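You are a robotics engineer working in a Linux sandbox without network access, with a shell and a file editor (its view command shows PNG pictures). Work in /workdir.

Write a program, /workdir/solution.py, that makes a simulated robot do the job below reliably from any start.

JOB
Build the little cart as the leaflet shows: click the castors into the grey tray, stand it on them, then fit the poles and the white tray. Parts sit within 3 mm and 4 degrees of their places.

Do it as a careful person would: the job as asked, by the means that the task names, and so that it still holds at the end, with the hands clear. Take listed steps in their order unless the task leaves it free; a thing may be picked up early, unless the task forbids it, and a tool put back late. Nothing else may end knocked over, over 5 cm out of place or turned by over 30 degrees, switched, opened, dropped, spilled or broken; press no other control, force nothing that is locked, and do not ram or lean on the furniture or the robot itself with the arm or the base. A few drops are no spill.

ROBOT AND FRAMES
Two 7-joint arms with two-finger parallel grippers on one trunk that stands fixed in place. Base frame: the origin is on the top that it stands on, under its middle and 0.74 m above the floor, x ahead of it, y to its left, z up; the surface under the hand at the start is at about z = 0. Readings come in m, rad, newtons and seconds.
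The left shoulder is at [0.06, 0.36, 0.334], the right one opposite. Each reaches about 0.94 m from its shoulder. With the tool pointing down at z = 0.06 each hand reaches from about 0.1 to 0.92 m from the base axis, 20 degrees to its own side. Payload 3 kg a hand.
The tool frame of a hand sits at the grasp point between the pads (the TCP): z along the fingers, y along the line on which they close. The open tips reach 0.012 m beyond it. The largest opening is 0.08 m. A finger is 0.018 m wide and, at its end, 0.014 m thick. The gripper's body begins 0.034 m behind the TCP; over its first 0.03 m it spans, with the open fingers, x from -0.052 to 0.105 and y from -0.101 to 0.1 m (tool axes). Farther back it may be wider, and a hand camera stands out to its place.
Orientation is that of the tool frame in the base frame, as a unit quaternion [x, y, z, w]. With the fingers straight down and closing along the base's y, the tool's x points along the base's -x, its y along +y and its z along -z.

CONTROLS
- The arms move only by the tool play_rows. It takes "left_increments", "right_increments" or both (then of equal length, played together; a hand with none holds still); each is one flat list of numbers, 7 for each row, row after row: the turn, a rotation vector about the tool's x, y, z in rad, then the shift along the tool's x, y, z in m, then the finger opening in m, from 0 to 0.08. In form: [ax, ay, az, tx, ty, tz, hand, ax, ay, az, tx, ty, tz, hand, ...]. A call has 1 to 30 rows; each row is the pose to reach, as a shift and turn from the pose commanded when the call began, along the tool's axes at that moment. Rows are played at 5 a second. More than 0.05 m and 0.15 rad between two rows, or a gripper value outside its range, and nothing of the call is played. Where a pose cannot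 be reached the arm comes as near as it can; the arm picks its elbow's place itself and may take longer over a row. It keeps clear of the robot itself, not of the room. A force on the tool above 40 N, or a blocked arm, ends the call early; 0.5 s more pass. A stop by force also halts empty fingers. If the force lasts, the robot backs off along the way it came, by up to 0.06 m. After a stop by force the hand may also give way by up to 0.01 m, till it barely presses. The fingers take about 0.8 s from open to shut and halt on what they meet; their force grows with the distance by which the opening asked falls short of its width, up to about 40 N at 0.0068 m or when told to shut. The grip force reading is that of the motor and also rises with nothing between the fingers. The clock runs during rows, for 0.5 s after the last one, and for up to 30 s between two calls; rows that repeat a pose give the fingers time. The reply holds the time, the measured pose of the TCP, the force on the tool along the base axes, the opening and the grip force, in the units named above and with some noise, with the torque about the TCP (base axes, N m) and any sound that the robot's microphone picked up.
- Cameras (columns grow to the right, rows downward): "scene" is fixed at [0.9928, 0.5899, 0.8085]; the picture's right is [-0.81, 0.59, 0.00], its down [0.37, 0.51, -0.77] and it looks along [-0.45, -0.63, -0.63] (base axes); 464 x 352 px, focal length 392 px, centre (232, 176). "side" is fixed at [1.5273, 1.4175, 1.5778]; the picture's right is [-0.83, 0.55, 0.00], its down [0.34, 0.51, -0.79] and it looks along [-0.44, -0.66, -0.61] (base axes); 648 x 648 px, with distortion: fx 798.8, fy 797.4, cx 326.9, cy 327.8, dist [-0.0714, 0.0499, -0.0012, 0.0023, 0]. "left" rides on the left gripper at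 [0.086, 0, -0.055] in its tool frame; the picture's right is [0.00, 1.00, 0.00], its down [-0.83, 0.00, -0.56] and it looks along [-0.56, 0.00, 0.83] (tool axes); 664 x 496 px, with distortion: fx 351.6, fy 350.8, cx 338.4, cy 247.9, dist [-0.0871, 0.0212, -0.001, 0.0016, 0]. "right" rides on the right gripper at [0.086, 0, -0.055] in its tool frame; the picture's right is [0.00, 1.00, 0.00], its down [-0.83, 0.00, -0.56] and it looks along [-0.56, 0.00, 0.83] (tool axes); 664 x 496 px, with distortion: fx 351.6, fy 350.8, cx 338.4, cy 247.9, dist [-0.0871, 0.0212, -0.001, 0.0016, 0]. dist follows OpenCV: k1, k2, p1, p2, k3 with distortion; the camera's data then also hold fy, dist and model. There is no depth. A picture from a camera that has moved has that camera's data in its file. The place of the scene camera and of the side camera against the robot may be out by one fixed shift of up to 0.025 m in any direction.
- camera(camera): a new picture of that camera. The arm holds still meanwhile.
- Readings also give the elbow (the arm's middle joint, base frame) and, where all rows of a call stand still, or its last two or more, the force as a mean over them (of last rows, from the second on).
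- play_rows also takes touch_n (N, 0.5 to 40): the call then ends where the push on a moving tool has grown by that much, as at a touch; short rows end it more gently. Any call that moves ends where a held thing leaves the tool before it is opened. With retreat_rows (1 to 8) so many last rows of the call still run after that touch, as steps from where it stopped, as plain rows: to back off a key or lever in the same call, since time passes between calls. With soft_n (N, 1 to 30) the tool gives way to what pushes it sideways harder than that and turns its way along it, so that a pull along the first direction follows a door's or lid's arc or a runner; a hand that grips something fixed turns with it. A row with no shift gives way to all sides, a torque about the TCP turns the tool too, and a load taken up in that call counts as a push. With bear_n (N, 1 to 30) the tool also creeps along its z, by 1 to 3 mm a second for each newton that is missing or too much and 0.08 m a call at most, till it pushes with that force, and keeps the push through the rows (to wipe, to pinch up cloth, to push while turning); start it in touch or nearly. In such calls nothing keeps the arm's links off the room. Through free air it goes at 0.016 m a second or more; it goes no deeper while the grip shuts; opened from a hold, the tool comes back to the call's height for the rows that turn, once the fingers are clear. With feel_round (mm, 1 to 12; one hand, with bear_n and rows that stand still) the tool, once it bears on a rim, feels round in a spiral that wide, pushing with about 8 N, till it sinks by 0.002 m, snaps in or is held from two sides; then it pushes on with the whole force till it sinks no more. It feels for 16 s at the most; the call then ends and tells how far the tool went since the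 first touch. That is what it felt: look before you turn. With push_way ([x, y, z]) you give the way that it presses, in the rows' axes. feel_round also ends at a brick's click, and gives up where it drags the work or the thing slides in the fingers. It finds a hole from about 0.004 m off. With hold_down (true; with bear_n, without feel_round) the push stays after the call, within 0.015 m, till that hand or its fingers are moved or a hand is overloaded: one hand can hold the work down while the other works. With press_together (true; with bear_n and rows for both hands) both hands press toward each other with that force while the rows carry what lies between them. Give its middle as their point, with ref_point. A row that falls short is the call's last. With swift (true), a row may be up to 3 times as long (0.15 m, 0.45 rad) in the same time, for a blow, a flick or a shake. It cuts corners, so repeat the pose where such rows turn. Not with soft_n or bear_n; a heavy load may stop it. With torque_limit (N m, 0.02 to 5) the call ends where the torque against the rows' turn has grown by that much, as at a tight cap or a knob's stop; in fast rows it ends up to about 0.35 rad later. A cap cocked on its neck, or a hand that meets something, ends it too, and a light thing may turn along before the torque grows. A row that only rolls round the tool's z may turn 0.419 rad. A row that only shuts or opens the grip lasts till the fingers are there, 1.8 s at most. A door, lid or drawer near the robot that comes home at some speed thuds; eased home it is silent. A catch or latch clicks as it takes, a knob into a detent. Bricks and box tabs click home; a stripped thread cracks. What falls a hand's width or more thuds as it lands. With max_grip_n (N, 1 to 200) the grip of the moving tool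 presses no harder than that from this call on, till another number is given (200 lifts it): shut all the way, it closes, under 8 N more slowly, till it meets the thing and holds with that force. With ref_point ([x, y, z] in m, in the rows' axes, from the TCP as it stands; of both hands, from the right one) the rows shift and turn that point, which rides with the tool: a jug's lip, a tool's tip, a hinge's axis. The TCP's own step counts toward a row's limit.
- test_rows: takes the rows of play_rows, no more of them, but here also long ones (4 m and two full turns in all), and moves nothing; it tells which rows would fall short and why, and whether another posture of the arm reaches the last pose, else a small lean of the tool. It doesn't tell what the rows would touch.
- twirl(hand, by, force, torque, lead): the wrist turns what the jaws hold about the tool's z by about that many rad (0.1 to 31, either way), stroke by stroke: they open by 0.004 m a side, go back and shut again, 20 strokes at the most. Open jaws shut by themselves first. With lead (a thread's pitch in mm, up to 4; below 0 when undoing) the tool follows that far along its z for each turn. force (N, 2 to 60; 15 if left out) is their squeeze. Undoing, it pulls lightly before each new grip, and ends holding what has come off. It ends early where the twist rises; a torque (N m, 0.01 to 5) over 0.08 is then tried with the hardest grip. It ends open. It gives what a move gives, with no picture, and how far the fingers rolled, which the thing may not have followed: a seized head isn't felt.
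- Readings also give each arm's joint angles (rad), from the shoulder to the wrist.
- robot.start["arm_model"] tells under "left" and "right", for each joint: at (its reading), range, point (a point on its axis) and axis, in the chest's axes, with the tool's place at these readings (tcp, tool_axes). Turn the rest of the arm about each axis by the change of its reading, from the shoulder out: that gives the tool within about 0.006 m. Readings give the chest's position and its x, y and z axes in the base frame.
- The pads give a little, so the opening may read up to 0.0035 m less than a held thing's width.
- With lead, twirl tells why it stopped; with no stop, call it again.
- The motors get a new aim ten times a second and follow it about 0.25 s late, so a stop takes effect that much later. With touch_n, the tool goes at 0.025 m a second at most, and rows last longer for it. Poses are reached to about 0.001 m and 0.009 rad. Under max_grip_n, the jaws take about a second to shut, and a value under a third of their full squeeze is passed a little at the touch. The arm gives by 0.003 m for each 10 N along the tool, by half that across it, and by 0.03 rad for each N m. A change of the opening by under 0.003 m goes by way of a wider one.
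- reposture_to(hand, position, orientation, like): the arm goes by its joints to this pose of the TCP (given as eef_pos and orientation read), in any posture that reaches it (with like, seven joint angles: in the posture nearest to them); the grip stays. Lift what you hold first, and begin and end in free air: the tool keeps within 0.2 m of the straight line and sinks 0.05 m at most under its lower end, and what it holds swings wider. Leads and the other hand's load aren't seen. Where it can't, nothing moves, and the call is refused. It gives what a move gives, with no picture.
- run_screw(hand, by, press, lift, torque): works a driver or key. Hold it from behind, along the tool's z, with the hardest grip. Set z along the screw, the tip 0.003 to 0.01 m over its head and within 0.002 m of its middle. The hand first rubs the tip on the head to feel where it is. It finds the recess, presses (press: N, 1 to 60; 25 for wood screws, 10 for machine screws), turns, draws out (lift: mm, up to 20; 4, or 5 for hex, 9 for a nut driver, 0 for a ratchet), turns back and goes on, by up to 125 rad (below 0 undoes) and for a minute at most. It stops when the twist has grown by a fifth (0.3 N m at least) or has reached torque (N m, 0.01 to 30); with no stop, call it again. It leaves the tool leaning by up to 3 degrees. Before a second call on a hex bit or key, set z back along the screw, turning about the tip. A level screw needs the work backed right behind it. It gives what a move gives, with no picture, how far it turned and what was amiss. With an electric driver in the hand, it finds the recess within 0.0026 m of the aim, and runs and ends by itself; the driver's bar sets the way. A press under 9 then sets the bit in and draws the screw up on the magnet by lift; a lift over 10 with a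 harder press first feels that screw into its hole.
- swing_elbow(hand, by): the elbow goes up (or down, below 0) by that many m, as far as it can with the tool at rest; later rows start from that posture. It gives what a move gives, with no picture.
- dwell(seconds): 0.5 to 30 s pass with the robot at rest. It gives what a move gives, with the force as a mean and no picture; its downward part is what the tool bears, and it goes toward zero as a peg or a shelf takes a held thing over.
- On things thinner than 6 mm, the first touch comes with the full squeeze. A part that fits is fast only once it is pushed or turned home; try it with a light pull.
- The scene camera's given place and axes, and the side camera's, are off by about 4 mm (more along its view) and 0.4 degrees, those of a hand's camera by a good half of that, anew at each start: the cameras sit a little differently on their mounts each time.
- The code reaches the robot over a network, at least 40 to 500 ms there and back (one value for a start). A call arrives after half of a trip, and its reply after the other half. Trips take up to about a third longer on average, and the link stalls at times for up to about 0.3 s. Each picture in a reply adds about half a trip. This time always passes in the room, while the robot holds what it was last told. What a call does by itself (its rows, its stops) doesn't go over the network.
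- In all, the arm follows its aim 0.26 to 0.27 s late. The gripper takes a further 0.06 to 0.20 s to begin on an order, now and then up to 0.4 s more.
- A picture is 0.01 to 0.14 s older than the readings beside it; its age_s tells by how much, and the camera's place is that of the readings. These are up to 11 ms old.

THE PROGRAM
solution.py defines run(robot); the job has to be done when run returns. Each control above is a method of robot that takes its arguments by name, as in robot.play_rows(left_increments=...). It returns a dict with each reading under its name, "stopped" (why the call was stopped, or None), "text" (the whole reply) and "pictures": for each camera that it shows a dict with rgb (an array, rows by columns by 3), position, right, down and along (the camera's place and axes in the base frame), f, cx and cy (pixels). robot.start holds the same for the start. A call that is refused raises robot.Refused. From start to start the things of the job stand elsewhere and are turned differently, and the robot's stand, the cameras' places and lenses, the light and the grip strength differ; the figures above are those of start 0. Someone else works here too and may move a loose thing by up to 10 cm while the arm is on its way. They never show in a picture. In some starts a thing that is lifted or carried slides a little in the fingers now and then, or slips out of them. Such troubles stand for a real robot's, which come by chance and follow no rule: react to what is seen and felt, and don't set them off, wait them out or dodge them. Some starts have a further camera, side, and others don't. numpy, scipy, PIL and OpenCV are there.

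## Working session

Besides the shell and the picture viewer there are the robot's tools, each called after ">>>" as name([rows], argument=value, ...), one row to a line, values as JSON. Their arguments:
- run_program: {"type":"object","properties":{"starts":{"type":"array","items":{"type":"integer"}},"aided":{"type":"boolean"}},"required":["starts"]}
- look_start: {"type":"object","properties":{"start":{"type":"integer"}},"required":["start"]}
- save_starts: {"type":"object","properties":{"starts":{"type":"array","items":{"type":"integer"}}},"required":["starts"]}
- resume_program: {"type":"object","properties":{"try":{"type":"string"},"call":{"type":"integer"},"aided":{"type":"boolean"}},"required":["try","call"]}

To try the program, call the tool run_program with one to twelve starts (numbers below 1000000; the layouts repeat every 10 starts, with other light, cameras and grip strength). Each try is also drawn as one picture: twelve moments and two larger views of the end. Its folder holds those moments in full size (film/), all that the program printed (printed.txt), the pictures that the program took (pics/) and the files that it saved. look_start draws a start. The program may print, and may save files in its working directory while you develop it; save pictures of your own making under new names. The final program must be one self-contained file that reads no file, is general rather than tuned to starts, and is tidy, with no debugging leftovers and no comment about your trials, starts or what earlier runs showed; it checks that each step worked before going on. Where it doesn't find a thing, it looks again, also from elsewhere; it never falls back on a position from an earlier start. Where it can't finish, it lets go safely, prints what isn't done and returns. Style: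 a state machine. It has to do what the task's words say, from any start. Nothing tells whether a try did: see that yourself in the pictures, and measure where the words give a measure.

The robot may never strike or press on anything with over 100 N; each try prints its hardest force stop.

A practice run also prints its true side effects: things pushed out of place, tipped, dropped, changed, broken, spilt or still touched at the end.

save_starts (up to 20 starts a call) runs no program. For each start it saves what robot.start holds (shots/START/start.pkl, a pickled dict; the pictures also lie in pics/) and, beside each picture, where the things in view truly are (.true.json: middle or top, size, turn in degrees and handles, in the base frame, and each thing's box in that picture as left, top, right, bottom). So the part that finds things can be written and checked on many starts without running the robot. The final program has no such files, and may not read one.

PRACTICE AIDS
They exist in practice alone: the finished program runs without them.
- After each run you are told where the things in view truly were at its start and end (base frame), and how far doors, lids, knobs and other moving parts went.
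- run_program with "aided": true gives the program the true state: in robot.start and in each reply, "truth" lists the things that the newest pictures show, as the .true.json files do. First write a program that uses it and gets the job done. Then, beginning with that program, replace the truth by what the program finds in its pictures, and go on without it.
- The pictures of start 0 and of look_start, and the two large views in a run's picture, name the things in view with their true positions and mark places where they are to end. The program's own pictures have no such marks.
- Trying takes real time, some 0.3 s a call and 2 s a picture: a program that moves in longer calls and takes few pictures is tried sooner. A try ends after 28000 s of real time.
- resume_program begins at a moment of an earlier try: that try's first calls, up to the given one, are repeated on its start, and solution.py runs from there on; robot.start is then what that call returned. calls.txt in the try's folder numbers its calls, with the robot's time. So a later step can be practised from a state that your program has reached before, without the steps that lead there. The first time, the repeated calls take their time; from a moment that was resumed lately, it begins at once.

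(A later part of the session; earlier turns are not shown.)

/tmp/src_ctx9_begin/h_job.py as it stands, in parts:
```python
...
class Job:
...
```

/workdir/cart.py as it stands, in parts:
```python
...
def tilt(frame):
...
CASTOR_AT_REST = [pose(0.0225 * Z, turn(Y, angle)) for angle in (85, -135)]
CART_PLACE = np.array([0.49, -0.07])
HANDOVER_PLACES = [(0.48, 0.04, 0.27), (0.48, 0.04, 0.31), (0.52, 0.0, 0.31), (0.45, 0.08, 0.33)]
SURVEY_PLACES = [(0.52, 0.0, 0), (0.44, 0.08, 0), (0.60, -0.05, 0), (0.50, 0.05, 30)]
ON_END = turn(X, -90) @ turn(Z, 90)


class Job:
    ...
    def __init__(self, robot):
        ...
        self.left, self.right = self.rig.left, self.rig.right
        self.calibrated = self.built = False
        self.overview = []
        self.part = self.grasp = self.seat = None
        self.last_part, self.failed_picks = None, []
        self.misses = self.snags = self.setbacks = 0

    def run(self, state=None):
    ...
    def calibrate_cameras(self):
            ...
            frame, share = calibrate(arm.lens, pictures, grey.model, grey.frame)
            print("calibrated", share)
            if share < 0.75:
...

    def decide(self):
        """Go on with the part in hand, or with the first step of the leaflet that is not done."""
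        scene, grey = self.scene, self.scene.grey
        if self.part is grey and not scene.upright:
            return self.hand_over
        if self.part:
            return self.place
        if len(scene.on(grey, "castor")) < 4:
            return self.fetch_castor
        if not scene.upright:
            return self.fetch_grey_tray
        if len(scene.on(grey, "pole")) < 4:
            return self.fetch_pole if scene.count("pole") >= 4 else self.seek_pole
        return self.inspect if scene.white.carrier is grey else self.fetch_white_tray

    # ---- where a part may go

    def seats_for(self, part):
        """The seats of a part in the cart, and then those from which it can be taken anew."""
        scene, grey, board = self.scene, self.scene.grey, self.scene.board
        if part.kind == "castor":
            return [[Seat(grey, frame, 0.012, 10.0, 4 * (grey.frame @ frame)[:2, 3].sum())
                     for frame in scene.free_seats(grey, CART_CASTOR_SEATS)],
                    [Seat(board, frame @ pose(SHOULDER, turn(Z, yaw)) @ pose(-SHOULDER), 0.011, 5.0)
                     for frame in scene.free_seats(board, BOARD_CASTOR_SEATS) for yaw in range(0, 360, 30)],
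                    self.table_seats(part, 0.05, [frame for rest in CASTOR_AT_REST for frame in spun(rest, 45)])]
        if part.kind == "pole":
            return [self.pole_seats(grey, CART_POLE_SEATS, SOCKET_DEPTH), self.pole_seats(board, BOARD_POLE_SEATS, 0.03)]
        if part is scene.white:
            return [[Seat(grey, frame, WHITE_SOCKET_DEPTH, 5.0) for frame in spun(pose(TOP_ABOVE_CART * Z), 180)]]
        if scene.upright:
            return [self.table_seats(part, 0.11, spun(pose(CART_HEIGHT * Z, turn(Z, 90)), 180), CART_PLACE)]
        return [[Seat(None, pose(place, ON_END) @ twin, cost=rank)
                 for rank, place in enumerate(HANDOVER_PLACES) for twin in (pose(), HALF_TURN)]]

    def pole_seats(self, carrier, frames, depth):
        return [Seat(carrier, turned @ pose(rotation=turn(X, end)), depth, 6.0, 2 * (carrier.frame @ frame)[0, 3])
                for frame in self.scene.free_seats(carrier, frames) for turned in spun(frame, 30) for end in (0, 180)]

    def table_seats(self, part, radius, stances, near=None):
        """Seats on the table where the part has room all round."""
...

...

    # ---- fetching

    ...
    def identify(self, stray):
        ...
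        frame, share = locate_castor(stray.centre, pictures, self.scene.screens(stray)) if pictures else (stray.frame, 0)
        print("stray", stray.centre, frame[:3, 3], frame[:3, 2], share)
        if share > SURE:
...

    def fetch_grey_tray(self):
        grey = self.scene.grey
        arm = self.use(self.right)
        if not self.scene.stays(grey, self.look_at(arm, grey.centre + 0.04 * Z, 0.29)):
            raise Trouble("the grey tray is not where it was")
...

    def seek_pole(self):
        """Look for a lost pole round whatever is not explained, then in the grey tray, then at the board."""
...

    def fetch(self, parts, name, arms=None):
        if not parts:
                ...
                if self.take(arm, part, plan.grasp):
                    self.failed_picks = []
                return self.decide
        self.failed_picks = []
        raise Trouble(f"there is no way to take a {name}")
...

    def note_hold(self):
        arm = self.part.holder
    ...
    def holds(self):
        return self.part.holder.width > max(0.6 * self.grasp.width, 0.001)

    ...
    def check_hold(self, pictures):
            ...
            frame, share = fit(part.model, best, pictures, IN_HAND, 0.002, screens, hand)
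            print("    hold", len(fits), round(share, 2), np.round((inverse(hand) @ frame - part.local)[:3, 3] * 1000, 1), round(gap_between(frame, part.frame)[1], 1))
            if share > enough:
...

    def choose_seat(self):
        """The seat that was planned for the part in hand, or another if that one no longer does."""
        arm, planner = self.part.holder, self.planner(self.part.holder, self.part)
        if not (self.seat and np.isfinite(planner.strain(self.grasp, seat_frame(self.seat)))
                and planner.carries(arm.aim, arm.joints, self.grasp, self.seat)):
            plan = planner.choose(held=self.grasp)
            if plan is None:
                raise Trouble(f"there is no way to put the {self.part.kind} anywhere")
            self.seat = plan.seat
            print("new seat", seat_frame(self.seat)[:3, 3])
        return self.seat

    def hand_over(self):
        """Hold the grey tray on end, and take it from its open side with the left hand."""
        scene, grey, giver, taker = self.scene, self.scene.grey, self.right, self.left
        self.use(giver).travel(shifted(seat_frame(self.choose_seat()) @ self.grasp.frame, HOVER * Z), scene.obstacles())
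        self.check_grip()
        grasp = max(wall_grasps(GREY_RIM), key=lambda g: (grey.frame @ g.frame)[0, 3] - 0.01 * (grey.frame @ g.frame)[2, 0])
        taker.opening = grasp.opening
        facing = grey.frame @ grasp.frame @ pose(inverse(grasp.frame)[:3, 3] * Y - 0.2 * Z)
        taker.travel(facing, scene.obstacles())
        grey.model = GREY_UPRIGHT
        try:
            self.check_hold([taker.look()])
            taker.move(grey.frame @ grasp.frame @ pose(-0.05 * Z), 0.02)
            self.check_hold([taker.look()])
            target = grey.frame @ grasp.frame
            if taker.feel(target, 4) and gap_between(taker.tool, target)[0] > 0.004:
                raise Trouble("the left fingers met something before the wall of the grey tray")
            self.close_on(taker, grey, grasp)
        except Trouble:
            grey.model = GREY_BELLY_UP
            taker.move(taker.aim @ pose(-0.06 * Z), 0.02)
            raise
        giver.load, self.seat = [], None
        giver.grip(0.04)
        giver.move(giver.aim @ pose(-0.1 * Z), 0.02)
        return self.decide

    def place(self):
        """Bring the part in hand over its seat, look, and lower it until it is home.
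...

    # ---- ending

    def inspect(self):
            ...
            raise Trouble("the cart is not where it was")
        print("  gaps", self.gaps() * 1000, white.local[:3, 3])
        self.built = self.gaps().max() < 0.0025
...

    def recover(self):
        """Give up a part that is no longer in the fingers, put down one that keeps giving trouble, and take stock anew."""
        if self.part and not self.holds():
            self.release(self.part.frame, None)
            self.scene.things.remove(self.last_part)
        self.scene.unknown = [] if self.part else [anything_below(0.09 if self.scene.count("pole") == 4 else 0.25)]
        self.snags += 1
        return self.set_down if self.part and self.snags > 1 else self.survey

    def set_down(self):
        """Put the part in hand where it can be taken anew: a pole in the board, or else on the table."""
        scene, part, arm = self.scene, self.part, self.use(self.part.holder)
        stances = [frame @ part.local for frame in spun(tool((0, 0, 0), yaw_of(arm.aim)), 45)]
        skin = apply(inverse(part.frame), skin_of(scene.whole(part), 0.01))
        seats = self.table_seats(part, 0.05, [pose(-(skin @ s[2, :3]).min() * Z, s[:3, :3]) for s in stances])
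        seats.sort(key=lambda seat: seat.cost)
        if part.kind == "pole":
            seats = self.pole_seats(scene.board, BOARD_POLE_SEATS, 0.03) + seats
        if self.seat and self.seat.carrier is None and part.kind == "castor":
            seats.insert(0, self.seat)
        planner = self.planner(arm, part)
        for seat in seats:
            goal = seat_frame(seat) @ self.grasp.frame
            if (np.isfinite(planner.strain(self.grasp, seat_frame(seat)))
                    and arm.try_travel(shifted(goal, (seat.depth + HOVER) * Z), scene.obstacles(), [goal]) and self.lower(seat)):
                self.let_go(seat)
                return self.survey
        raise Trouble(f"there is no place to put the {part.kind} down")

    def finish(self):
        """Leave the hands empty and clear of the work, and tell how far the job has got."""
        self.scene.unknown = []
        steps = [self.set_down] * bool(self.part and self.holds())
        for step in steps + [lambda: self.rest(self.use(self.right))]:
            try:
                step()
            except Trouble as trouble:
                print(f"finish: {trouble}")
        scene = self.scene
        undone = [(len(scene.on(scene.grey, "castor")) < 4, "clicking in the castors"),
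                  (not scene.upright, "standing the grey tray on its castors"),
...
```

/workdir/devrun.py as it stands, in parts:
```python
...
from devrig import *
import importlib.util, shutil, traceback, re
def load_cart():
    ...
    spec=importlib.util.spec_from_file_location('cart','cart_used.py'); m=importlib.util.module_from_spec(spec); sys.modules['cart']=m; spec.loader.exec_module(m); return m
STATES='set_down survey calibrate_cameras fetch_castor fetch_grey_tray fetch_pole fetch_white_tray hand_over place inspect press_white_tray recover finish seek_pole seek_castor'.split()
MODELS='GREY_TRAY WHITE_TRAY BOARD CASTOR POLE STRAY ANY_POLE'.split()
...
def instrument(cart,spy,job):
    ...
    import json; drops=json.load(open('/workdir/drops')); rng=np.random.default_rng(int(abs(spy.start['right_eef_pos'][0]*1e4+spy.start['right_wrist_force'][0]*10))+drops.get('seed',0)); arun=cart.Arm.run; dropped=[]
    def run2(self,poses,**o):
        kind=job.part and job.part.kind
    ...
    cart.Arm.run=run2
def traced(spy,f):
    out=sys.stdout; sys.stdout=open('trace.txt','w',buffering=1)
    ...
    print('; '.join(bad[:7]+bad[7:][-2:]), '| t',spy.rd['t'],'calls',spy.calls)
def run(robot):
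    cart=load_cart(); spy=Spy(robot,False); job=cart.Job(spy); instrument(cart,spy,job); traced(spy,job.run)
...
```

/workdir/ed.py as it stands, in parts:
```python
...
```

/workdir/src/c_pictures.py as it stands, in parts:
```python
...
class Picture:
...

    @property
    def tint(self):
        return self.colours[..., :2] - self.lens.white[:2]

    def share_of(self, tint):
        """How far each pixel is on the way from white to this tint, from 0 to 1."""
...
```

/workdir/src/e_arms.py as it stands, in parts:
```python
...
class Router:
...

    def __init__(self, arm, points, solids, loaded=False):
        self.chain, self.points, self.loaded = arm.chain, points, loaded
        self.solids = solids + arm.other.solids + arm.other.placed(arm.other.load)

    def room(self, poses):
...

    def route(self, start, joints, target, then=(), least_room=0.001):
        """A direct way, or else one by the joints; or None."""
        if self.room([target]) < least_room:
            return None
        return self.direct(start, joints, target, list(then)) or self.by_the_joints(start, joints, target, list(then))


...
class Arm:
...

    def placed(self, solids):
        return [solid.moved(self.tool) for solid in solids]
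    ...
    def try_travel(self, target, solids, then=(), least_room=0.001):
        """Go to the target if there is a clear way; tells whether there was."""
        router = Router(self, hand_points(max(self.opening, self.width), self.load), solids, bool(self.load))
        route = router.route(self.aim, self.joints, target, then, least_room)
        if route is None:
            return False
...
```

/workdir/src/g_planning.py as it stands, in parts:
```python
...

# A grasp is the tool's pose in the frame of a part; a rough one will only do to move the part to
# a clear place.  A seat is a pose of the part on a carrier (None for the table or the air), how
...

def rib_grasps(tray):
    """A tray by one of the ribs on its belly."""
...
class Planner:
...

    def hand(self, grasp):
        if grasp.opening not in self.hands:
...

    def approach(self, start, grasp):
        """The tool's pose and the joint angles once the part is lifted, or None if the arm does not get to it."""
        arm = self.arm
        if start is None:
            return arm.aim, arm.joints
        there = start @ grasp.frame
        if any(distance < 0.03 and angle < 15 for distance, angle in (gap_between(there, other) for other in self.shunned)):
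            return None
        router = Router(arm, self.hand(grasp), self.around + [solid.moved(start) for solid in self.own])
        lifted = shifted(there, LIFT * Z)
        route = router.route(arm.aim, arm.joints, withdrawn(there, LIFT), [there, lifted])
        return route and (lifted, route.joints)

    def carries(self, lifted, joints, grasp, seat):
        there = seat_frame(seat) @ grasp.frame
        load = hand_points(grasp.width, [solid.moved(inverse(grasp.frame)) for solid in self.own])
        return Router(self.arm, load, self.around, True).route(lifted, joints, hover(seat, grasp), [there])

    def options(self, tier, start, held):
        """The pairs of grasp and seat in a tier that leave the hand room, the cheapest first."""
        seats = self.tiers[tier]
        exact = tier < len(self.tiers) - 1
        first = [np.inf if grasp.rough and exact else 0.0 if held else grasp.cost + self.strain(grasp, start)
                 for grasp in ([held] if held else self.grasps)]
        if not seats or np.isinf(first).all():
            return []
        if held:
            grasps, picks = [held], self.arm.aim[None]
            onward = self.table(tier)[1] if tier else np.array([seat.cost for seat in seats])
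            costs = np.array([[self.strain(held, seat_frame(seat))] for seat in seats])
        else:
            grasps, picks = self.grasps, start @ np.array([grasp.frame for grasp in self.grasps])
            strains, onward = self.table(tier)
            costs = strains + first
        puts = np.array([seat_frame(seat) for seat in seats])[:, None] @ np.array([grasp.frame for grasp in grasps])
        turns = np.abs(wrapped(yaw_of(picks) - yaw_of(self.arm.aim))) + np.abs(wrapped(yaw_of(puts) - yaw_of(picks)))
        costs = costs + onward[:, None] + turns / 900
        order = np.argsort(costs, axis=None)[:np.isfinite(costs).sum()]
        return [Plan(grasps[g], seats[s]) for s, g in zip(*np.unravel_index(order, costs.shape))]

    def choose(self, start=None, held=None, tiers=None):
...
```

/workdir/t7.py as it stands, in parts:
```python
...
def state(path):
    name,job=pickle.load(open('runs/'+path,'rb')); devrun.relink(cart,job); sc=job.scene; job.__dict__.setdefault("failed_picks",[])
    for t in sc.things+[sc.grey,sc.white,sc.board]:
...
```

```bash
cd /workdir; cat > /tmp/e.py <<'E'
from ed import *
sub(E,'''    def __init__(self, arm, points, solids, loaded=False):
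        self.chain, self.points, self.loaded = arm.chain, points, loaded
        self.solids = solids + arm.other.solids + arm.other.placed(arm.other.load)
''','''    def __init__(self, chain, points, solids, loaded=False):
        self.chain, self.points, self.solids, self.loaded = chain, points, solids, loaded
''')
sub(E,'''    def route(self, start, joints, target, then=(), least_room=0.001):
        """A direct way, or else one by the joints; or None."""
        if self.room([target]) < least_room:
            return None
        return self.direct(start, joints, target, list(then)) or self.by_the_joints(start, joints, target, list(then))
''','''    def route(self, start, joints, target, then, least_room=0.001, may_swing=True):
        """A direct way, or else one by the joints; or None."""
        if self.room([target]) < least_room:
            return None
        direct = self.direct(start, joints, target, then)
        return direct if direct or not may_swing else self.by_the_joints(start, joints, target, then)
''')
sub(E,'''        router = Router(self, hand_points(max(self.opening, self.width), self.load), solids, bool(self.load))
        route = router.route(self.aim, self.joints, target, then, least_room)
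''','''        points = hand_points(max(self.opening, self.width), self.load)
        router = Router(self.chain, points, solids + self.other.bulk, bool(self.load))
        route = router.route(self.aim, self.joints, target, list(then), least_room)
''')
sub(E,'''    def placed(self, solids):''','''    @property
    def bulk(self):
        return self.solids + self.placed(self.load)

    def placed(self, solids):''')
between(G,'# A grasp is','Grasp = ','''# A grasp is the tool's pose in the frame of a part; a rough one will only do to bring the part to
# where it is taken anew.  A seat is a pose of the part on a carrier (None for the table or the
# air), how deep it goes in, and the force that tells it is home.
''')
between(G,'def rib_grasps','    def hand(self','''def tray_grasps(tray):
    """By a long wall from the open side, best in its middle and square to it; or roughly, by a rib on the belly."""
    grasps = []
    for side, yaw in itertools.product((-1, 1), (0, 180)):
        for along, lean in itertools.product((0, -0.04, 0.04), (0, -25, 25)):
            depth = 0.002 if lean else 0.005
            wall = pose([along, side * WALL_Y, tray.rim - depth], turn(Y, lean) @ turn(Z, yaw) @ DOWN)
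            grasps.append(Grasp(wall, 0.036, 0.0035, 100 * abs(along) + abs(lean) / 5))
        for along in (0, -0.008, 0.008):
            rib = pose([along, side * RIB_Y, -tray.height - 0.0015], turn(Z, yaw))
            grasps.append(Grasp(rib, 0.03, 0.004, 30 * abs(along), True))
    return grasps


class Planner:
    """Chooses a grasp and a seat for a part so that the hand has room at both and gets there.

    The seats come in tiers.  The first holds those where the part is to end; from a seat of a
    later tier it has to be taken anew, for a seat of an earlier one.  The later seats of a tray
    are in the air, and there it is the other hand that takes it.
    """

    MOST_ROUTES = 40

    def __init__(self, scene, arm, part, tiers, shunned):
        self.arm, self.neighbour, self.tiers, self.shunned = arm, arm.other.bulk, tiers, shunned
        self.hands_over = part in scene.trays
        self.most_tilt = {"castor": 56, "pole": 95}.get(part.kind, 106)
        self.own = [solid.moved(inverse(part.frame)) for solid in scene.whole(part)]
        self.around = scene.obstacles(part, *scene.on(part))
        self.hands, self.tables = {}, []
        grasps = tray_grasps(part.model) if self.hands_over else pole_grasps() if part.kind == "pole" else castor_grasps()
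        self.grasps = [g for g in grasps if clearance(self.own, apply(g.frame, self.hand(g)), 0.01) > 0.0005]

    def successor(self):
        """The planner for the hand that takes the part anew."""
        twin = copy.copy(self)
        if self.hands_over:
            twin.arm, twin.neighbour = self.arm.other, []
        return twin

''')
between(G,'    def approach(self',None,'''    def approach(self, start, grasp):
        """The tool's pose and the joint angles once the part is lifted, or None if the arm does not get to it."""
        arm = self.arm
        if start is None:
            return arm.aim, arm.joints
        there = start @ grasp.frame
        if any(distance < 0.03 and angle < 15 for distance, angle in (gap_between(there, other) for other in self.shunned)):
            return None
        solids = self.around + self.neighbour + [solid.moved(start) for solid in self.own]
        lifted = shifted(there, LIFT * Z)
        route = Router(arm.chain, self.hand(grasp), solids).route(arm.aim, arm.joints, withdrawn(there, LIFT), [there, lifted])
        return route and (lifted, route.joints)

    def carry(self, lifted, joints, grasp, seat, may_swing=True):
        """The route on which the part gets over its seat, or None."""
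        load = hand_points(grasp.width, [solid.moved(inverse(grasp.frame)) for solid in self.own])
        router = Router(self.arm.chain, load, self.around + self.neighbour, True)
        return router.route(lifted, joints, hover(seat, grasp), [seat_frame(seat) @ grasp.frame], may_swing=may_swing)

    def suits(self, grasp, tier):
        last = tier == len(self.tiers) - 1
        return grasp.rough == last if self.hands_over else last or not grasp.rough

    def options(self, tier, start, held):
        """The pairs of grasp and seat in a tier that leave the hand room, the cheapest first."""
        seats, grasps = self.tiers[tier], [held] if held else self.grasps
        first = [np.inf if not self.suits(grasp, tier) else 0.0 if held else grasp.cost + self.strain(grasp, start)
                 for grasp in grasps]
        if not seats or np.isinf(first).all():
            return []
        frames = np.array([grasp.frame for grasp in grasps])
        if held:
            picks = self.arm.aim[None]
            onward = self.table(tier)[1] if tier else np.array([seat.cost for seat in seats])
            costs = np.array([[self.strain(held, seat_frame(seat))] for seat in seats])
        else:
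            picks, (strains, onward) = start @ frames, self.table(tier)
            costs = strains + first
        puts = np.array([seat_frame(seat) for seat in seats])[:, None] @ frames
        turns = np.abs(wrapped(yaw_of(picks) - yaw_of(self.arm.aim))) + np.abs(wrapped(yaw_of(puts) - yaw_of(picks)))
        costs = costs + onward[:, None] + turns / 900
        order = np.argsort(costs, axis=None)[:np.isfinite(costs).sum()]
        return [Plan(grasps[g], seats[s]) for s, g in zip(*np.unravel_index(order, costs.shape))]

    def choose(self, start=None, held=None, tiers=None):
        """The best plan for the part, which lies at a start pose or is held by a grasp; or None.

        A plan in which the arm has to swing the part round by its joints is the last resort of its tier.
        """
        approaches = {}
        for tier in range(len(self.tiers) if tiers is None else tiers):
            refused, dead_ends, last_resort = set(), set(), None
            for grasp, seat in self.options(tier, start, held):
                way = grasp.frame[:3, :3].round(2).tobytes()
                if way not in approaches:
                    approaches[way] = self.approach(start, grasp)
                if not approaches[way] or (way, id(seat)) in refused or id(seat) in dead_ends:
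                    continue
                route = self.carry(*approaches[way], grasp, seat, last_resort is None)
                refused.add((way, id(seat)))
                if route and tier and not self.successor().choose(seat_frame(seat), tiers=tier):
                    dead_ends.add(id(seat))
                elif route and route.stops:
                    last_resort = Plan(grasp, seat)
                elif route:
                    return Plan(grasp, seat)
                if len(refused) + 3 * len(dead_ends) > self.MOST_ROUTES:
                    break
            if last_resort:
                return last_resort
        return None


''')
sub(H,'''HANDOVER_PLACES = [(0.48, 0.04, 0.27), (0.48, 0.04, 0.31), (0.52, 0.0, 0.31), (0.45, 0.08, 0.33)]
''','''HANDOVER_PLACES = [(0.52, y, z) for y in (-0.04, 0.05, 0.22) for z in (0.14, 0.18, 0.24, 0.32)]
''')
sub(H,'ON_END = turn(X, -90) @ turn(Z, 90)\n','')
sub(H,'CART_PLACE = np.array([0.49, -0.07])','CART_PLACE = np.array([0.48, -0.07])')
sub(H,'''        self.calibrated = self.built = False''','''        self.calibrated = self.cart_placed = self.built = False''')
sub(H,'''        self.last_part, self.failed_picks = None, []
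        self.misses = self.snags = self.setbacks = 0
''','''        self.failed_picks = []
        self.misses = self.snags = self.setbacks = self.parts_fitted = 0
''')
sub(H,'print("calibrated", share)','print("calibrated", share)  # dev')
between(H,'    def decide(self)','    # ---- fetching','''    def decide(self):
        """Go on with the part in hand, or with the first step of the leaflet that is not done."""
        scene, grey = self.scene, self.scene.grey
        if len(scene.on(grey)) > self.parts_fitted:
            self.parts_fitted, self.setbacks = len(scene.on(grey)), 0
        if self.part:
            return self.hand_over if self.part in scene.trays and self.grasp.rough else self.place
        if len(scene.on(grey, "castor")) < 4:
            return self.fetch_castor
        self.cart_placed |= scene.cart_stands and np.linalg.norm(grey.centre[:2] - CART_PLACE) < 0.08
        if not (scene.cart_stands and self.cart_placed):
            return self.fetch_grey_tray
        if not scene.poles_fitted:
            return self.fetch_pole if scene.count("pole") >= 4 else self.seek_pole
        return self.inspect if scene.white.carrier is grey else self.fetch_white_tray

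    # ---- where a part may go

    def planner(self, arm, part):
        """A planner with the part's seats in the cart, and with those from which it can be taken anew."""
        scene, grey, board = self.scene, self.scene.grey, self.scene.board
        if part.kind == "castor":
            tiers = [[Seat(grey, frame, 0.012, 10.0, 4 * (grey.frame @ frame)[:2, 3].sum())
                      for frame in scene.free_seats(grey, CART_CASTOR_SEATS)],
                     [Seat(board, frame @ pose(SHOULDER, turn(Z, yaw)) @ pose(-SHOULDER), 0.011, 5.0)
                      for frame in scene.free_seats(board, BOARD_CASTOR_SEATS) for yaw in range(0, 360, 30)],
                     self.table_seats(part, [frame for rest in CASTOR_AT_REST for frame in spun(rest, 45)], part.centre)]
        elif part.kind == "pole":
            tiers = [self.pole_seats(grey, CART_POLE_SEATS, SOCKET_DEPTH), self.pole_seats(board, BOARD_POLE_SEATS, 0.03)]
        elif part is grey:
            tiers = [self.table_seats(part, spun(pose(CART_HEIGHT * Z, turn(Z, 90)), 180), CART_PLACE), self.air_seats(arm)]
        else:
            tiers = [[Seat(grey, frame, WHITE_SOCKET_DEPTH, 5.0) for frame in spun(pose(TOP_ABOVE_CART * Z), 180)],
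                     self.air_seats(arm)]
        return Planner(scene, arm, part, tiers, self.failed_picks)

    def pole_seats(self, carrier, frames, depth):
        return [Seat(carrier, turned @ pose(rotation=turn(X, end)), depth, 6.0, 2 * (carrier.frame @ frame)[0, 3])
                for frame in self.scene.free_seats(carrier, frames) for turned in spun(frame, 30) for end in (0, 180)]

    def table_seats(self, part, stances, near):
        step, depth = (5, 0.02) if part in self.scene.trays else (15, 0.0)
        return [Seat(None, frame, depth, cost=cost) for frame, cost in self.scene.table_seats(part, stances, near, step)]

    @staticmethod
    def air_seats(giver):
        """Where a hand may hold a tray with its open side toward the other hand: low, and best on its long side."""
        return [Seat(None, pose(place, turn(X, 90 * giver.sign) @ turn(Z, roll)), cost=25 * place[2] + 8 * place[1] + roll % 180 / 90)
                for place in HANDOVER_PLACES for roll in range(0, 360, 90)]

''')
sub(H,'print("stray", stray.centre, frame[:3, 3], frame[:3, 2], share)','print("stray", stray.centre, frame[:3, 3], frame[:3, 2], share)  # dev')
between(H,'    def fetch_grey_tray','    def seek_pole','''    def fetch_grey_tray(self):
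        return self.fetch([self.scene.grey], "grey tray")

''')
between(H,'    def fetch(self','    def note_hold','''    def fetch(self, parts, name):
        """Take and lift the first of the parts for which there is a plan."""
        if not parts:
            raise Trouble(f"no further {name} is found")
        for rank, part in itertools.product((0, 1), parts):
            belly_up = part in self.scene.trays and part.frame[2, 2] < 0
            arm = self.use(((self.left, self.right) if belly_up else self.arms_for(part.centre))[rank])
            plan = self.planner(arm, part).choose(part.frame)
            if plan:
                print("plan", arm.side, part.kind, part.centre, "tilts", round(tilt(part.frame @ plan.grasp.frame)), round(tilt(seat_frame(plan.seat) @ plan.grasp.frame)), plan.grasp.cost, seat_frame(plan.seat)[:3, 3])  # dev
                self.seat, self.misses, self.snags = plan.seat, 0, 0
                self.failed_picks.append(part.frame @ plan.grasp.frame)
                if self.take(arm, part, plan.grasp):
                    self.failed_picks = []
                    arm.shift(LIFT * Z, 0.008)
                    self.check_grip()
                elif len(self.failed_picks) % 3 == 0:
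                    raise Trouble(f"the way to the {name} is not clear")
                return self.decide
        self.failed_picks = []
        raise Trouble(f"there is no way to take a {name}")

    def take(self, arm, part, grasp):
        """Come up to a part, making sure on the way that it is still there, and close on it.

        Tells whether the way to it was still clear after these closer looks.
        """
        scene = self.scene
        arm.opening = grasp.opening
        for distance in (0.14, LIFT):
            target = part.frame @ grasp.frame
            if arm.try_travel(withdrawn(target, distance), scene.obstacles(), [target] * (distance == LIFT), 0.1 * distance):
                self.check_place(part, arm.look())
        target = part.frame @ grasp.frame
        if not arm.try_travel(withdrawn(target, LIFT), scene.obstacles(), [target]):
            return False
        blocked = arm.feel(target, 4) and gap_between(arm.tool, target)[0] > 0.004
        frame = part.frame
        if blocked or not max(0.7 * grasp.width - 0.002, 0.001) < arm.grip(0.0) < grasp.width + 0.005:
            arm.grip(grasp.opening)
            arm.move(withdrawn(arm.aim, LIFT), 0.01)
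            raise Trouble(f"the fingers did not {'get round' if blocked else 'close on'} the {part.kind}")
        part.put(frame, arm)
        part.local[1, 3] = inverse(grasp.frame)[1, 3]
        self.part, self.grasp = part, grasp._replace(width=arm.width)
        self.note_hold()
        return True

    def check_place(self, part, picture):
        """See that a part is where it is thought to be, on the table or in the other hand."""
        if part.holder:
            self.check_hold([picture])
        elif picture.inside(picture.project(part.centre), 30):
            if not self.scene.confirm(part, [picture], FLAT if part in self.scene.trays else NEAR):
                raise Trouble(f"the {part.kind} is not where it was")

''')
sub(H,'round(gap_between(frame, part.frame)[1], 1))','round(gap_between(frame, part.frame)[1], 1))  # dev')
between(H,'    def choose_seat','    # ---- ending','''    def choose_seat(self):
        """The seat that was planned for the part in hand, or another if that one no longer does."""
        arm, planner = self.part.holder, self.planner(self.part.holder, self.part)
        if not (np.isfinite(planner.strain(self.grasp, seat_frame(self.seat)))
                and planner.carry(arm.aim, arm.joints, self.grasp, self.seat)):
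            plan = planner.choose(held=self.grasp)
            if plan is None:
                raise Trouble(f"there is no way to put the {self.part.kind} anywhere")
            self.seat = plan.seat
            print("new seat", seat_frame(self.seat)[:3, 3])  # dev
        return self.seat

    def hand_over(self):
        """Turn a tray on edge by its rib, and take it from its open side with the other hand."""
        tray, giver = self.part, self.use(self.part.holder)
        giver.travel(hover(self.choose_seat(), self.grasp), self.scene.obstacles())
        self.check_grip()
        plan = self.planner(giver, tray).successor().choose(tray.frame, tiers=1)
        if not (plan and self.take(giver.other, tray, plan.grasp)):
            raise Trouble(f"the {giver.other.side} hand has no way to the {tray.kind}")
        self.seat, giver.load = plan.seat, []
        giver.grip(0.04)
        giver.move(giver.aim @ pose(-0.08 * Z), 0.02)
        return self.decide

    def place(self):
        """Bring the part in hand over its seat, look, and lower it until it is home.

        The other hand's camera is called in for a tray, for a pole held aslant, and after a miss.
        """
        scene, part, arm = self.scene, self.part, self.use(self.part.holder)
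        self.check_grip()
        seat = self.choose_seat()
        goal = seat_frame(seat) @ self.grasp.frame
        arm.travel(hover(seat, self.grasp), scene.obstacles(), [goal])
        self.check_grip()
        if seat.carrier is None:
            self.cart_placed |= part is scene.grey
            return self.lay_down
        pictures = [] if part is scene.white else [arm.look()]
        if part is scene.white or self.misses or part.kind == "pole" and tilt(arm.aim) > 20:
            pictures += self.side_views(arm.other, seat_frame(seat)[:3, 3] - 0.04 * Z)
        self.misses += 1
        self.check_hold(pictures)
        if not scene.confirm(seat.carrier, pictures):
            raise Trouble(f"the {seat.carrier.kind} is not where it was")
        distance, angle = gap_between(goal, seat_frame(seat) @ self.grasp.frame)
        if distance < 0.012 and angle < 8 and self.insert(seat):
            return self.decide
        if self.misses % 4 == 0:
            raise Trouble(f"the {part.kind} does not go home")
        return self.place

    def insert(self, seat):
        """Lower the part into its seat, feeling round if it lands on a rim.  Lets go and tells so if it is home."""
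        part, arm = self.part, self.part.holder
        goal = seat_frame(seat) @ self.grasp.frame
        arm.move(hover(seat, self.grasp), 0.01)
        arm.feel(shifted(goal, (seat.depth + 0.005) * Z), 3)
        print("  miss", np.round((arm.tool - goal)[:3, 3] * 1000, 1))  # dev
        arm.heard_click = False
        arm.feel(shifted(goal, -0.003 * Z), seat.force, 0.002)
        print("  high", round((arm.tool - goal)[2, 3] * 1000, 1), arm.heard_click, arm.read("wrist_force"))  # dev
        if part is not self.scene.white and not arm.heard_click and 0.004 < (arm.tool - goal)[2, 3] < seat.depth + 0.004:
            arm.feel_round(seat.force)
            print("  felt", np.round((arm.tool - goal)[:3, 3] * 1000, 1), arm.heard_click, self.rig.reading["text"][:300])  # dev
        self.check_grip()
        must_click = part.kind == "castor" and seat.carrier is self.scene.grey
        home = arm.heard_click if must_click else (arm.tool - goal)[2, 3] < 0.004
        if home:
            self.let_go(seat_frame(seat), seat.carrier)
        else:
            arm.move(hover(seat, self.grasp), 0.008)
        return home

    def lay_down(self):
        """Lower the part in hand until something bears it, let go, and look how it lies."""
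        part, arm = self.part, self.part.holder
        height = min(solid.bounds[0, 2] for solid in self.scene.whole(part))
        arm.feel(shifted(arm.aim, -(height + 0.012) * Z), 6 if part in self.scene.trays else 3, 0.003)
        print("  laid", part.centre, part.frame[:3, 2])  # dev
        self.check_grip()
        on_seat = gap_between(part.frame, seat_frame(self.seat))[0] < 0.03
        self.let_go(seat_frame(self.seat) if on_seat else part.frame, None)
        return self.survey

    def let_go(self, frame, carrier):
        """Open the hand that has the part, which is then at this pose, and draw it back."""
        arm = self.part.holder
        self.part.put(frame, carrier)
        self.part, arm.load = None, []
        arm.grip(self.grasp.opening)
        arm.move(withdrawn(arm.aim, LIFT), 0.02)

''')
sub(H,'print("  gaps", self.gaps() * 1000, white.local[:3, 3])','print("  gaps", self.gaps() * 1000, white.local[:3, 3])  # dev')
between(H,'    def recover(self','def run(robot)','''    def recover(self):
        """Give up a part that is no longer in the fingers, put down one that keeps giving trouble, and take stock anew."""
        scene, part = self.scene, self.part
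        if part and not self.holds():
            part.holder.load, self.part = [], None
            part.put(part.frame, None)
            scene.things.remove(part)
        only_castors_loose = scene.count("pole") == 4 and all(tray in scene.things for tray in scene.trays)
        scene.unknown = [] if self.part else [anything_below(0.09 if only_castors_loose else 0.25)]
        scene.disturbed = self.calibrated
        self.snags += 1
        return self.set_down if self.part and self.snags > 1 else self.survey

    def set_down(self):
        """Put the part in hand where it can be taken anew: a pole in the board, or else in a clear place on the table."""
        scene, part, arm = self.scene, self.part, self.part.holder
        self.rest(arm.other)
        stances = [frame @ part.local for frame in spun(tool((0, 0, 0), yaw_of(arm.aim)), 45)]
        skin = apply(inverse(part.frame), skin_of(scene.whole(part), 0.01))
        seats = self.table_seats(part, [pose(-(skin @ s[2, :3]).min() * Z, s[:3, :3]) for s in stances], part.centre)
        if part.kind == "pole":
            seats = self.pole_seats(scene.board, BOARD_POLE_SEATS, 0.03) + seats
        planner, tried = self.planner(arm, part), []
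        for seat in seats:
            place = seat_frame(seat)
            if tuple(place[:3, 3].round(2)) in tried or np.isinf(planner.strain(self.grasp, place)):
                continue
            if arm.try_travel(hover(seat, self.grasp), scene.obstacles(), [place @ self.grasp.frame]):
                self.seat = seat
                if seat.carrier is None:
                    break
                if self.insert(seat):
                    return self.survey
                tried.append(tuple(place[:3, 3].round(2)))
        return self.lay_down

    def finish(self):
        """Leave the hands empty and clear of the work, and tell how far the job has got."""
        scene = self.scene
        scene.unknown = []
        for step in (self.set_down, self.lay_down, lambda: self.let_go(self.part.frame, None)):
            if self.part:
                self.attempt(step)
        self.attempt(lambda: self.rest(self.use(self.right)))
        undone = [(len(scene.on(scene.grey, "castor")) < 4, "clicking in the castors"),
                  (not scene.cart_stands, "standing the grey tray on its castors"),
                  (not scene.poles_fitted, "fitting the poles"),
                  (True, "fitting the white tray")]
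        print("The cart is built." if self.built else "Not done: " + ", ".join(step for open_, step in undone if open_) + ".")

    @staticmethod
    def attempt(step):
        try:
            step()
        except Trouble as trouble:
            print(f"finish: {trouble}")


''')
E
python /tmp/e.py
sed -i "s/STATES='set_down /STATES='set_down lay_down /" devrun.py
python - <<'E'
s=open('/workdir/t7.py').read()
s=s.replace('job.__dict__.setdefault("failed_picks",[])','job.__dict__.setdefault("failed_picks",[]); job.__dict__.setdefault("cart_placed",False); job.__dict__.setdefault("parts_fitted",0); sc.__dict__.setdefault("disturbed",False)')
open('/workdir/t7.py','w').write(s)
E
cat > t36.py <<'E'
from sim import *
def run_to_table(k):
    job=layout(k,'fetch_grey_tray'); sc=job.scene; job.check_place=lambda *a:None
    for a in (job.left,job.right): a.look=lambda:None
    job.grasp=Grasp(pose(),0,0.004,0); t=time.time()
    job.fetch_grey_tray(); n0=len(job.fake.log); t1=time.time()
    giver=job.part.holder; giver.travel(hover(job.choose_seat(),job.grasp),sc.obstacles())
    print('  giver',summary(job,n0,sc.grey),'yaw',heading(sc.grey.frame[:3,0]),'z',sc.grey.frame[:3,2]); n0=len(job.fake.log)
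    job.hand_over(); L=job.fake.log[n0:]; print('  taker rows',len(L),'swings',sum(l[1]=='swing' for l in L),'cost',job.grasp.cost,np.round(job.part.holder.joints,1),job.part.holder.tool[:3,3],job.part.holder.tool[:3,0])
    job.use(job.part.holder); n0=len(job.fake.log); job.place(); print('  place',summary(job,n0,sc.grey),desc(sc.grey.frame),'cpu',round(t1-t),round(time.time()-t1))
for k in map(int,sys.argv[1:]):
    print('layout',k)
    try: run_to_table(k)
    except Trouble as t: print('  TROUBLE',t)
E
python t36.py 0 2 3
```

```text
layout 0
plan left grey tray [ 0.458  -0.0736  0.0009] tilts 0 90 0 [ 0.52 -0.04  0.14]
  giver rows 24 swings 0 bottom mean 0.062 max 0.083 maxx 0.52 q [ 0.3  0.4  0.   2.3  1.9  1.4 -1.1] yaw 179.99999999999986 z [ 0. -1.  0.]
  taker rows 40 swings 7 cost 0.0 [-0.   0.3  0.3  2.3  1.8  1.3 -1.1] [ 0.52   -0.0289  0.258 ] [-1.  0.  0.]
  place rows 25 swings 0 bottom mean 0.035 max 0.070 maxx 0.52 q [ 0.4  0.1  0.3  2.6 -0.1  0.4 -0.8] [480. -70. 134.] yaw -90.00 z [-0.  0.  1.] cpu 2 2
layout 2
plan left grey tray [ 0.4823 -0.0584  0.0017] tilts 0 90 0 [ 0.52 -0.04  0.14]
  giver rows 24 swings 0 bottom mean 0.047 max 0.070 maxx 0.52 q [-0.4  0.5  0.7  2.3  1.7  1.1 -1.2] yaw 180.0 z [ 0. -1.  0.]
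  taker rows 61 swings 0 cost 0.0 [ 0.2  0.3  0.1  2.3  1.8  1.4 -1. ] [ 0.52   -0.0289  0.258 ] [-1.  0.  0.]
  place rows 25 swings 0 bottom mean 0.035 max 0.070 maxx 0.52 q [ 0.6  0.1  0.1  2.6 -0.   0.4 -0.8] [480. -70. 134.] yaw -90.00 z [-0.  0.  1.] cpu 2 2
layout 3
plan left grey tray [ 0.4914 -0.0861  0.0007] tilts 0 90 0 [ 0.52 -0.04  0.14]
  giver rows 24 swings 0 bottom mean 0.046 max 0.074 maxx 0.52 q [-0.8  1.1  1.3  2.3  1.3  0.6 -1.1] yaw 179.99999999997337 z [ 0. -1.  0.]
  taker rows 61 swings 0 cost 0.0 [ 0.   0.3  0.3  2.3  1.8  1.4 -1.1] [ 0.52   -0.0289  0.258 ] [-1.  0.  0.]
  place rows 25 swings 0 bottom mean 0.035 max 0.070 maxx 0.52 q [ 0.4  0.1  0.3  2.7 -0.   0.4 -0.9] [480. -90. 134.] yaw -90.00 z [-0.  0.  1.] cpu 3 2
```

```bash
cd /workdir; cat > /tmp/e.py <<'E'
from ed import *
sub(H,'''        if part and not self.holds():
            part.holder.load, self.part = [], None
            part.put(part.frame, None)
            scene.things.remove(part)
''','''        if part and part.holder.width < EMPTY:
            part.holder.load, part.holder.opening, self.part = [], self.grasp.opening, None
            part.put(part.frame, None)
            scene.things.remove(part)
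''')
sub(H,"return self.set_down if self.part and self.snags > 1 else self.survey","return self.set_down if self.part and (self.snags > 1 or not self.holds()) else self.survey")
sub(H,"max(0.6 * self.grasp.width, 0.001)","max(0.6 * self.grasp.width, EMPTY)")
sub(H,"max(0.7 * grasp.width - 0.002, 0.001)","max(0.7 * grasp.width - 0.002, EMPTY)")
sub(H,"CART_PLACE = ","EMPTY = 0.001\nCART_PLACE = ")
sub(H,'''        print("  laid", part.centre, part.frame[:3, 2])  # dev
        self.check_grip()
''','''        print("  laid", part.centre, part.frame[:3, 2])  # dev
''')
s=open('/workdir/devrun.py').read()
i=s.index("    def run2(self"); j=s.index("def traced")
s=s[:i]+'''    drops=drops.get(os.path.basename(os.getcwd()).split('start')[-1],drops.get('all',{}))
    def run2(self,poses,**o):
        kind=job.part and job.part.kind
        if self.load and len(poses)>12 and spy.tag in('place','hand_over') and drops.get(kind) and job.part.holder is self and (share:=drops[kind].pop(0)):
            k=min(int(len(poses)*share),len(poses)); n=max(0,k-20); poses=poses+[poses[-1]]*4
            if n: arun(self,poses[:n],**o)
            w=self.width; call=job.rig.call
            def call2(control,**a):
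                for key in a:
                    if 'increments' in key: r=np.array(a[key]).reshape(-1,7); r[k-n:,6]=min(0.08,w+0.016); a[key]=r.ravel().tolist()
                return call(control,**a)
            job.rig.call=call2; self.play(poses[n:k+4]); del job.rig.call
            self.grip(min(0.08,w+0.016))
            if 'tray' in kind: self.move(self.aim@cart.pose(-0.03*cart.Z))
            self.grip(0.0); print('  DROPPED',kind,self.tool[:3,3],self.width)
            raise cart.Trouble('dropped on purpose')
        return arun(self,poses,**o)
    cart.Arm.run=run2
    ins=cart.Job.insert
    def insert(self,seat):
        off=drops.get('offset')
        if off and (d:=off.pop(0)):
            a=rng.uniform(0,6.28); print('  OFFSET',d,a); self.grasp=self.grasp._replace(frame=cart.inverse(cart.seat_frame(seat))@cart.shifted(cart.seat_frame(seat)@self.grasp.frame,np.array([np.cos(a),np.sin(a),0])*d/1000))
        return ins(self,seat)
    cart.Job.insert=insert
'''+s[j:]
s=s.replace("import importlib.util,","import os, importlib.util,")
open('/workdir/devrun.py','w').write(s)
E
python /tmp/e.py; python t36.py 1 4 5 6 7 8 9 2>&1 | cut -c1-170
```

```text
layout 1
Traceback (most recent call last):
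  File "/workdir/t36.py", line 13, in <module>
    try: run_to_table(k)
         ~~~~~~~~~~~~^^^
  File "/workdir/t36.py", line 3, in run_to_table
    job=layout(k,'fetch_grey_tray'); sc=job.scene; job.check_place=lambda *a:None
  File "/workdir/sim.py", line 28, in layout
    job=state(f"{RUNS[k]}/state{re.search('== '+first+r' call (\d+)',tr).group(1)}.pkl"); job.fake=Fake(job); job.scene.unknown=[]
                                ^^^^^^^^^^^^^^^^^^^^^^^^^^^^^^^^^^^^^^^^^^^^^^
AttributeError: 'NoneType' object has no attribute 'group'
```

```bash
cd /workdir; python t36.py 4 5 6 7 8 9 2>&1 | cut -c1-170; cat > t37.py <<'E'
from sim import *
for k in range(10):
    job=layout(k); sc=job.scene
    for c in sc.on(sc.board,'castor'):
        c.put(sc.grey.frame@sorted(sc.free_seats(sc.grey,CART_CASTOR_SEATS),key=lambda f:(sc.grey.frame@f)[:2,3].sum())[0],sc.grey)
    print('layout',k)
    for c in sc.on(None,'castor'):
        arm=job.use(job.arms_for(c.centre)[0]); show(job,arm,c)
E
python t37.py 2>&1 | cut -c1-170
```

```text
layout 4
plan left grey tray [ 0.4682 -0.0774  0.0013] tilts 0 90 0 [ 0.52 -0.04  0.14]
  giver rows 24 swings 0 bottom mean 0.038 max 0.070 maxx 0.52 q [-0.8  1.1  1.3  2.3  1.3  0.6 -1.1] yaw 179.9999999999997 z [ 0. -1.  0.]
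  taker rows 61 swings 0 cost 0.0 [ 0.4  0.3 -0.1  2.3  1.8  1.4 -1. ] [ 0.52   -0.0289  0.258 ] [-1. -0.  0.]
  place rows 25 swings 0 bottom mean 0.035 max 0.070 maxx 0.52 q [ 0.8  0.1 -0.1  2.6  0.   0.4 -0.9] [480. -70. 134.] yaw -90.00 z [-0.  0.  1.] cpu 3 2
layout 5
plan left grey tray [ 0.4602 -0.0786  0.0008] tilts 0 90 0 [ 0.52 -0.04  0.14]
  giver rows 24 swings 0 bottom mean 0.038 max 0.070 maxx 0.52 q [-0.5  0.6  0.8  2.2  1.7  1.1 -1.2] yaw -179.99999999999994 z [-0. -1.  0.]
  taker rows 61 swings 0 cost 0.0 [ 1.   0.4 -0.8  2.3  2.   1.6 -1. ] [ 0.52   -0.0289  0.258 ] [-1. -0.  0.]
  place rows 25 swings 0 bottom mean 0.035 max 0.070 maxx 0.52 q [ 1.4  0.7 -1.   2.   0.8  0.8  1.6] [480. -70. 134.] yaw 90.00 z [0. 0. 1.] cpu 2 2
layout 6
plan left grey tray [ 0.5003 -0.0922  0.0006] tilts 0 90 0 [ 0.52 -0.04  0.14]
  giver rows 24 swings 0 bottom mean 0.038 max 0.070 maxx 0.52 q [-0.5  0.6  0.9  2.2  1.6  1.  -1.2] yaw 179.9999999999996 z [ 0. -1.  0.]
  taker rows 40 swings 7 cost 0.0 [-0.   0.3  0.3  2.3  1.8  1.3 -1.1] [ 0.52   -0.0289  0.258 ] [-1.  0.  0.]
  place rows 25 swings 0 bottom mean 0.035 max 0.070 maxx 0.52 q [ 0.4  0.1  0.3  2.6 -0.1  0.4 -0.8] [480. -70. 134.] yaw -90.00 z [0. 0. 1.] cpu 2 2
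layout 7
plan left grey tray [ 0.4712 -0.1247  0.0006] tilts 0 90 0 [ 0.52 -0.04  0.14]
  giver rows 24 swings 0 bottom mean 0.040 max 0.070 maxx 0.52 q [-0.6  0.7  1.   2.2  1.6  1.  -1.2] yaw 179.9999999999995 z [ 0. -1.  0.]
  taker rows 61 swings 0 cost 0.0 [-0.4  0.3  0.7  2.3  1.7  1.2 -1.1] [ 0.52   -0.0289  0.258 ] [-1.  0.  0.]
  place rows 25 swings 0 bottom mean 0.035 max 0.070 maxx 0.52 q [ 0.1  0.1  0.6  2.6 -0.1  0.4 -0.7] [480. -70. 134.] yaw -90.00 z [-0.  0.  1.] cpu 2 2
layout 8
plan left grey tray [ 0.4684 -0.0739 -0.    ] tilts 0 90 0 [ 0.52 -0.04  0.14]
  giver rows 24 swings 0 bottom mean 0.039 max 0.070 maxx 0.52 q [-0.1  0.5  0.4  2.3  1.8  1.3 -1.2] yaw -179.99999999999812 z [-0. -1.  0.]
  taker rows 62 swings 0 cost 0.0 [ 0.   0.3  0.3  2.3  1.8  1.4 -1.1] [ 0.52   -0.0289  0.258 ] [-1. -0.  0.]
  place rows 25 swings 0 bottom mean 0.035 max 0.070 maxx 0.52 q [ 0.5  0.1  0.2  2.6 -0.1  0.5 -0.8] [500. -70. 134.] yaw -90.00 z [ 0. -0.  1.] cpu 3 3
layout 9
plan left grey tray [ 0.4737 -0.0799  0.0003] tilts 0 90 0 [ 0.52 -0.04  0.14]
  giver rows 24 swings 0 bottom mean 0.054 max 0.081 maxx 0.52 q [ 0.   0.4  0.3  2.3  1.8  1.3 -1.2] yaw -179.9999999999909 z [-0. -1.  0.]
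  taker rows 61 swings 0 cost 0.0 [ 0.   0.3  0.3  2.3  1.8  1.4 -1.1] [ 0.52   -0.0289  0.258 ] [-1.  0.  0.]
  place rows 25 swings 0 bottom mean 0.035 max 0.070 maxx 0.52 q [ 0.4  0.1  0.3  2.7 -0.   0.4 -0.9] [480. -90. 134.] yaw -90.00 z [ 0. -0.  1.] cpu 3 2
layout 0
right castor [ 0.5575 -0.5259  0.0202] [ 0.8777 -0.4699  0.094 ] time 0.4 26.0 [1, 48, 192] 526
   tilts 15 15 yaws 152 0 (0.044, 0.036, 1.0) seat None [ 0.64   -0.55    0.0225] [-0.9962  0.      0.0872]
layout 1
right castor [ 0.3272 -0.5213  0.0218] [-0.991   0.1194  0.0605] time 0.2 31.8 [2, 48, 192] 526
   tilts 3 5 yaws -7 0 (0.056, 0.036, 0.3) seat None [ 0.58   -0.55    0.0225] [-0.9962  0.      0.0872]
right castor [ 0.7076 -0.1942  0.0211] [0.1133 0.9712 0.2096] time 0.4 5.7 [2, 48, 192] 526
   tilts 52 50 yaws -97 -150 (0.056, 0.036, 0.3) seat board [ 0.633  -0.4378  0.0524] [-0.0001 -0.0002 -1.    ]
layout 2
layout 3
right castor [ 0.3343 -0.3587  0.0222] [-0.6956  0.0948 -0.7122] time 0.2 35.5 [2, 48, 192] 526
   tilts 20 21 yaws 173 -89 (0.062, 0.042, 5.0) seat None [ 0.34   -0.55    0.0225] [-0.     -0.7071 -0.7071]
right castor [ 0.5422 -0.6092  0.0198] [ 0.5592 -0.8254  0.0775] time 0.3 24.0 [2, 48, 192] 526
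   tilts 4 5 yaws -56 180 (0.056, 0.036, 0.3) seat None [ 0.58   -0.55    0.0225] [-0.9962  0.      0.0872]
layout 4
layout 5
right castor [ 0.4463 -0.5003  0.0317] [-0.0347 -0.4631 -0.8856] time 0.2 0.6 [2, 48, 207] 526
   tilts 22 50 yaws 86 180 (0.056, 0.036, 0.3) seat grey tray [0.5271 0.043  0.0692] [ 0.0004 -0.0006 -1.    ]
right castor [ 0.6937 -0.416   0.0196] [-0.0099 -0.9945  0.1042] time 0.2 29.7 [2, 48, 206] 526
   tilts 6 5 yaws 89 0 (0.044, 0.036, 1.0) seat None [ 0.58   -0.55    0.0225] [-0.9962  0.      0.0872]
layout 6
right castor [ 0.3716 -0.6096  0.0202] [-0.7327 -0.6765  0.0736] time 0.2 36.6 [1, 48, 192] 526
   tilts 24 25 yaws 43 0 (0.056, 0.036, 0.3) seat None [ 0.52   -0.55    0.0225] [-0.9962  0.      0.0872]
layout 7
right castor [ 0.5797 -0.3332  0.0206] [-0.9734  0.1345  0.1857] time 0.2 26.4 [2, 48, 192] 526
   tilts 1 5 yaws -8 -45 (0.044, 0.036, 1.0) seat None [ 0.64   -0.25    0.0225] [-0.7044  0.7044  0.0872]
right castor [ 0.4493 -0.5488  0.0306] [-0.0591 -0.4651 -0.8833] time 0.3 0.6 [2, 48, 192] 526
   tilts 22 50 yaws 83 178 (0.056, 0.036, 0.3) seat grey tray [ 0.5424 -0.0042  0.0685] [-0.0006 -0.0002 -1.    ]
layout 8
right castor [ 0.5506 -0.5488  0.0194] [ 0.8706 -0.4808  0.1042] time 0.3 23.9 [1, 48, 207] 526
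   tilts 14 15 yaws 151 0 (0.056, 0.036, 0.3) seat None [ 0.64   -0.55    0.0225] [-0.9962  0.      0.0872]
layout 9
right castor [ 0.3731 -0.5931  0.0196] [-0.7328 -0.6484  0.2064] time 0.3 27.0 [1, 48, 192] 526
   tilts 22 15 yaws 42 0 (0.056, 0.036, 0.3) seat None [ 0.58   -0.55    0.0225] [-0.9962  0.      0.0872]
```

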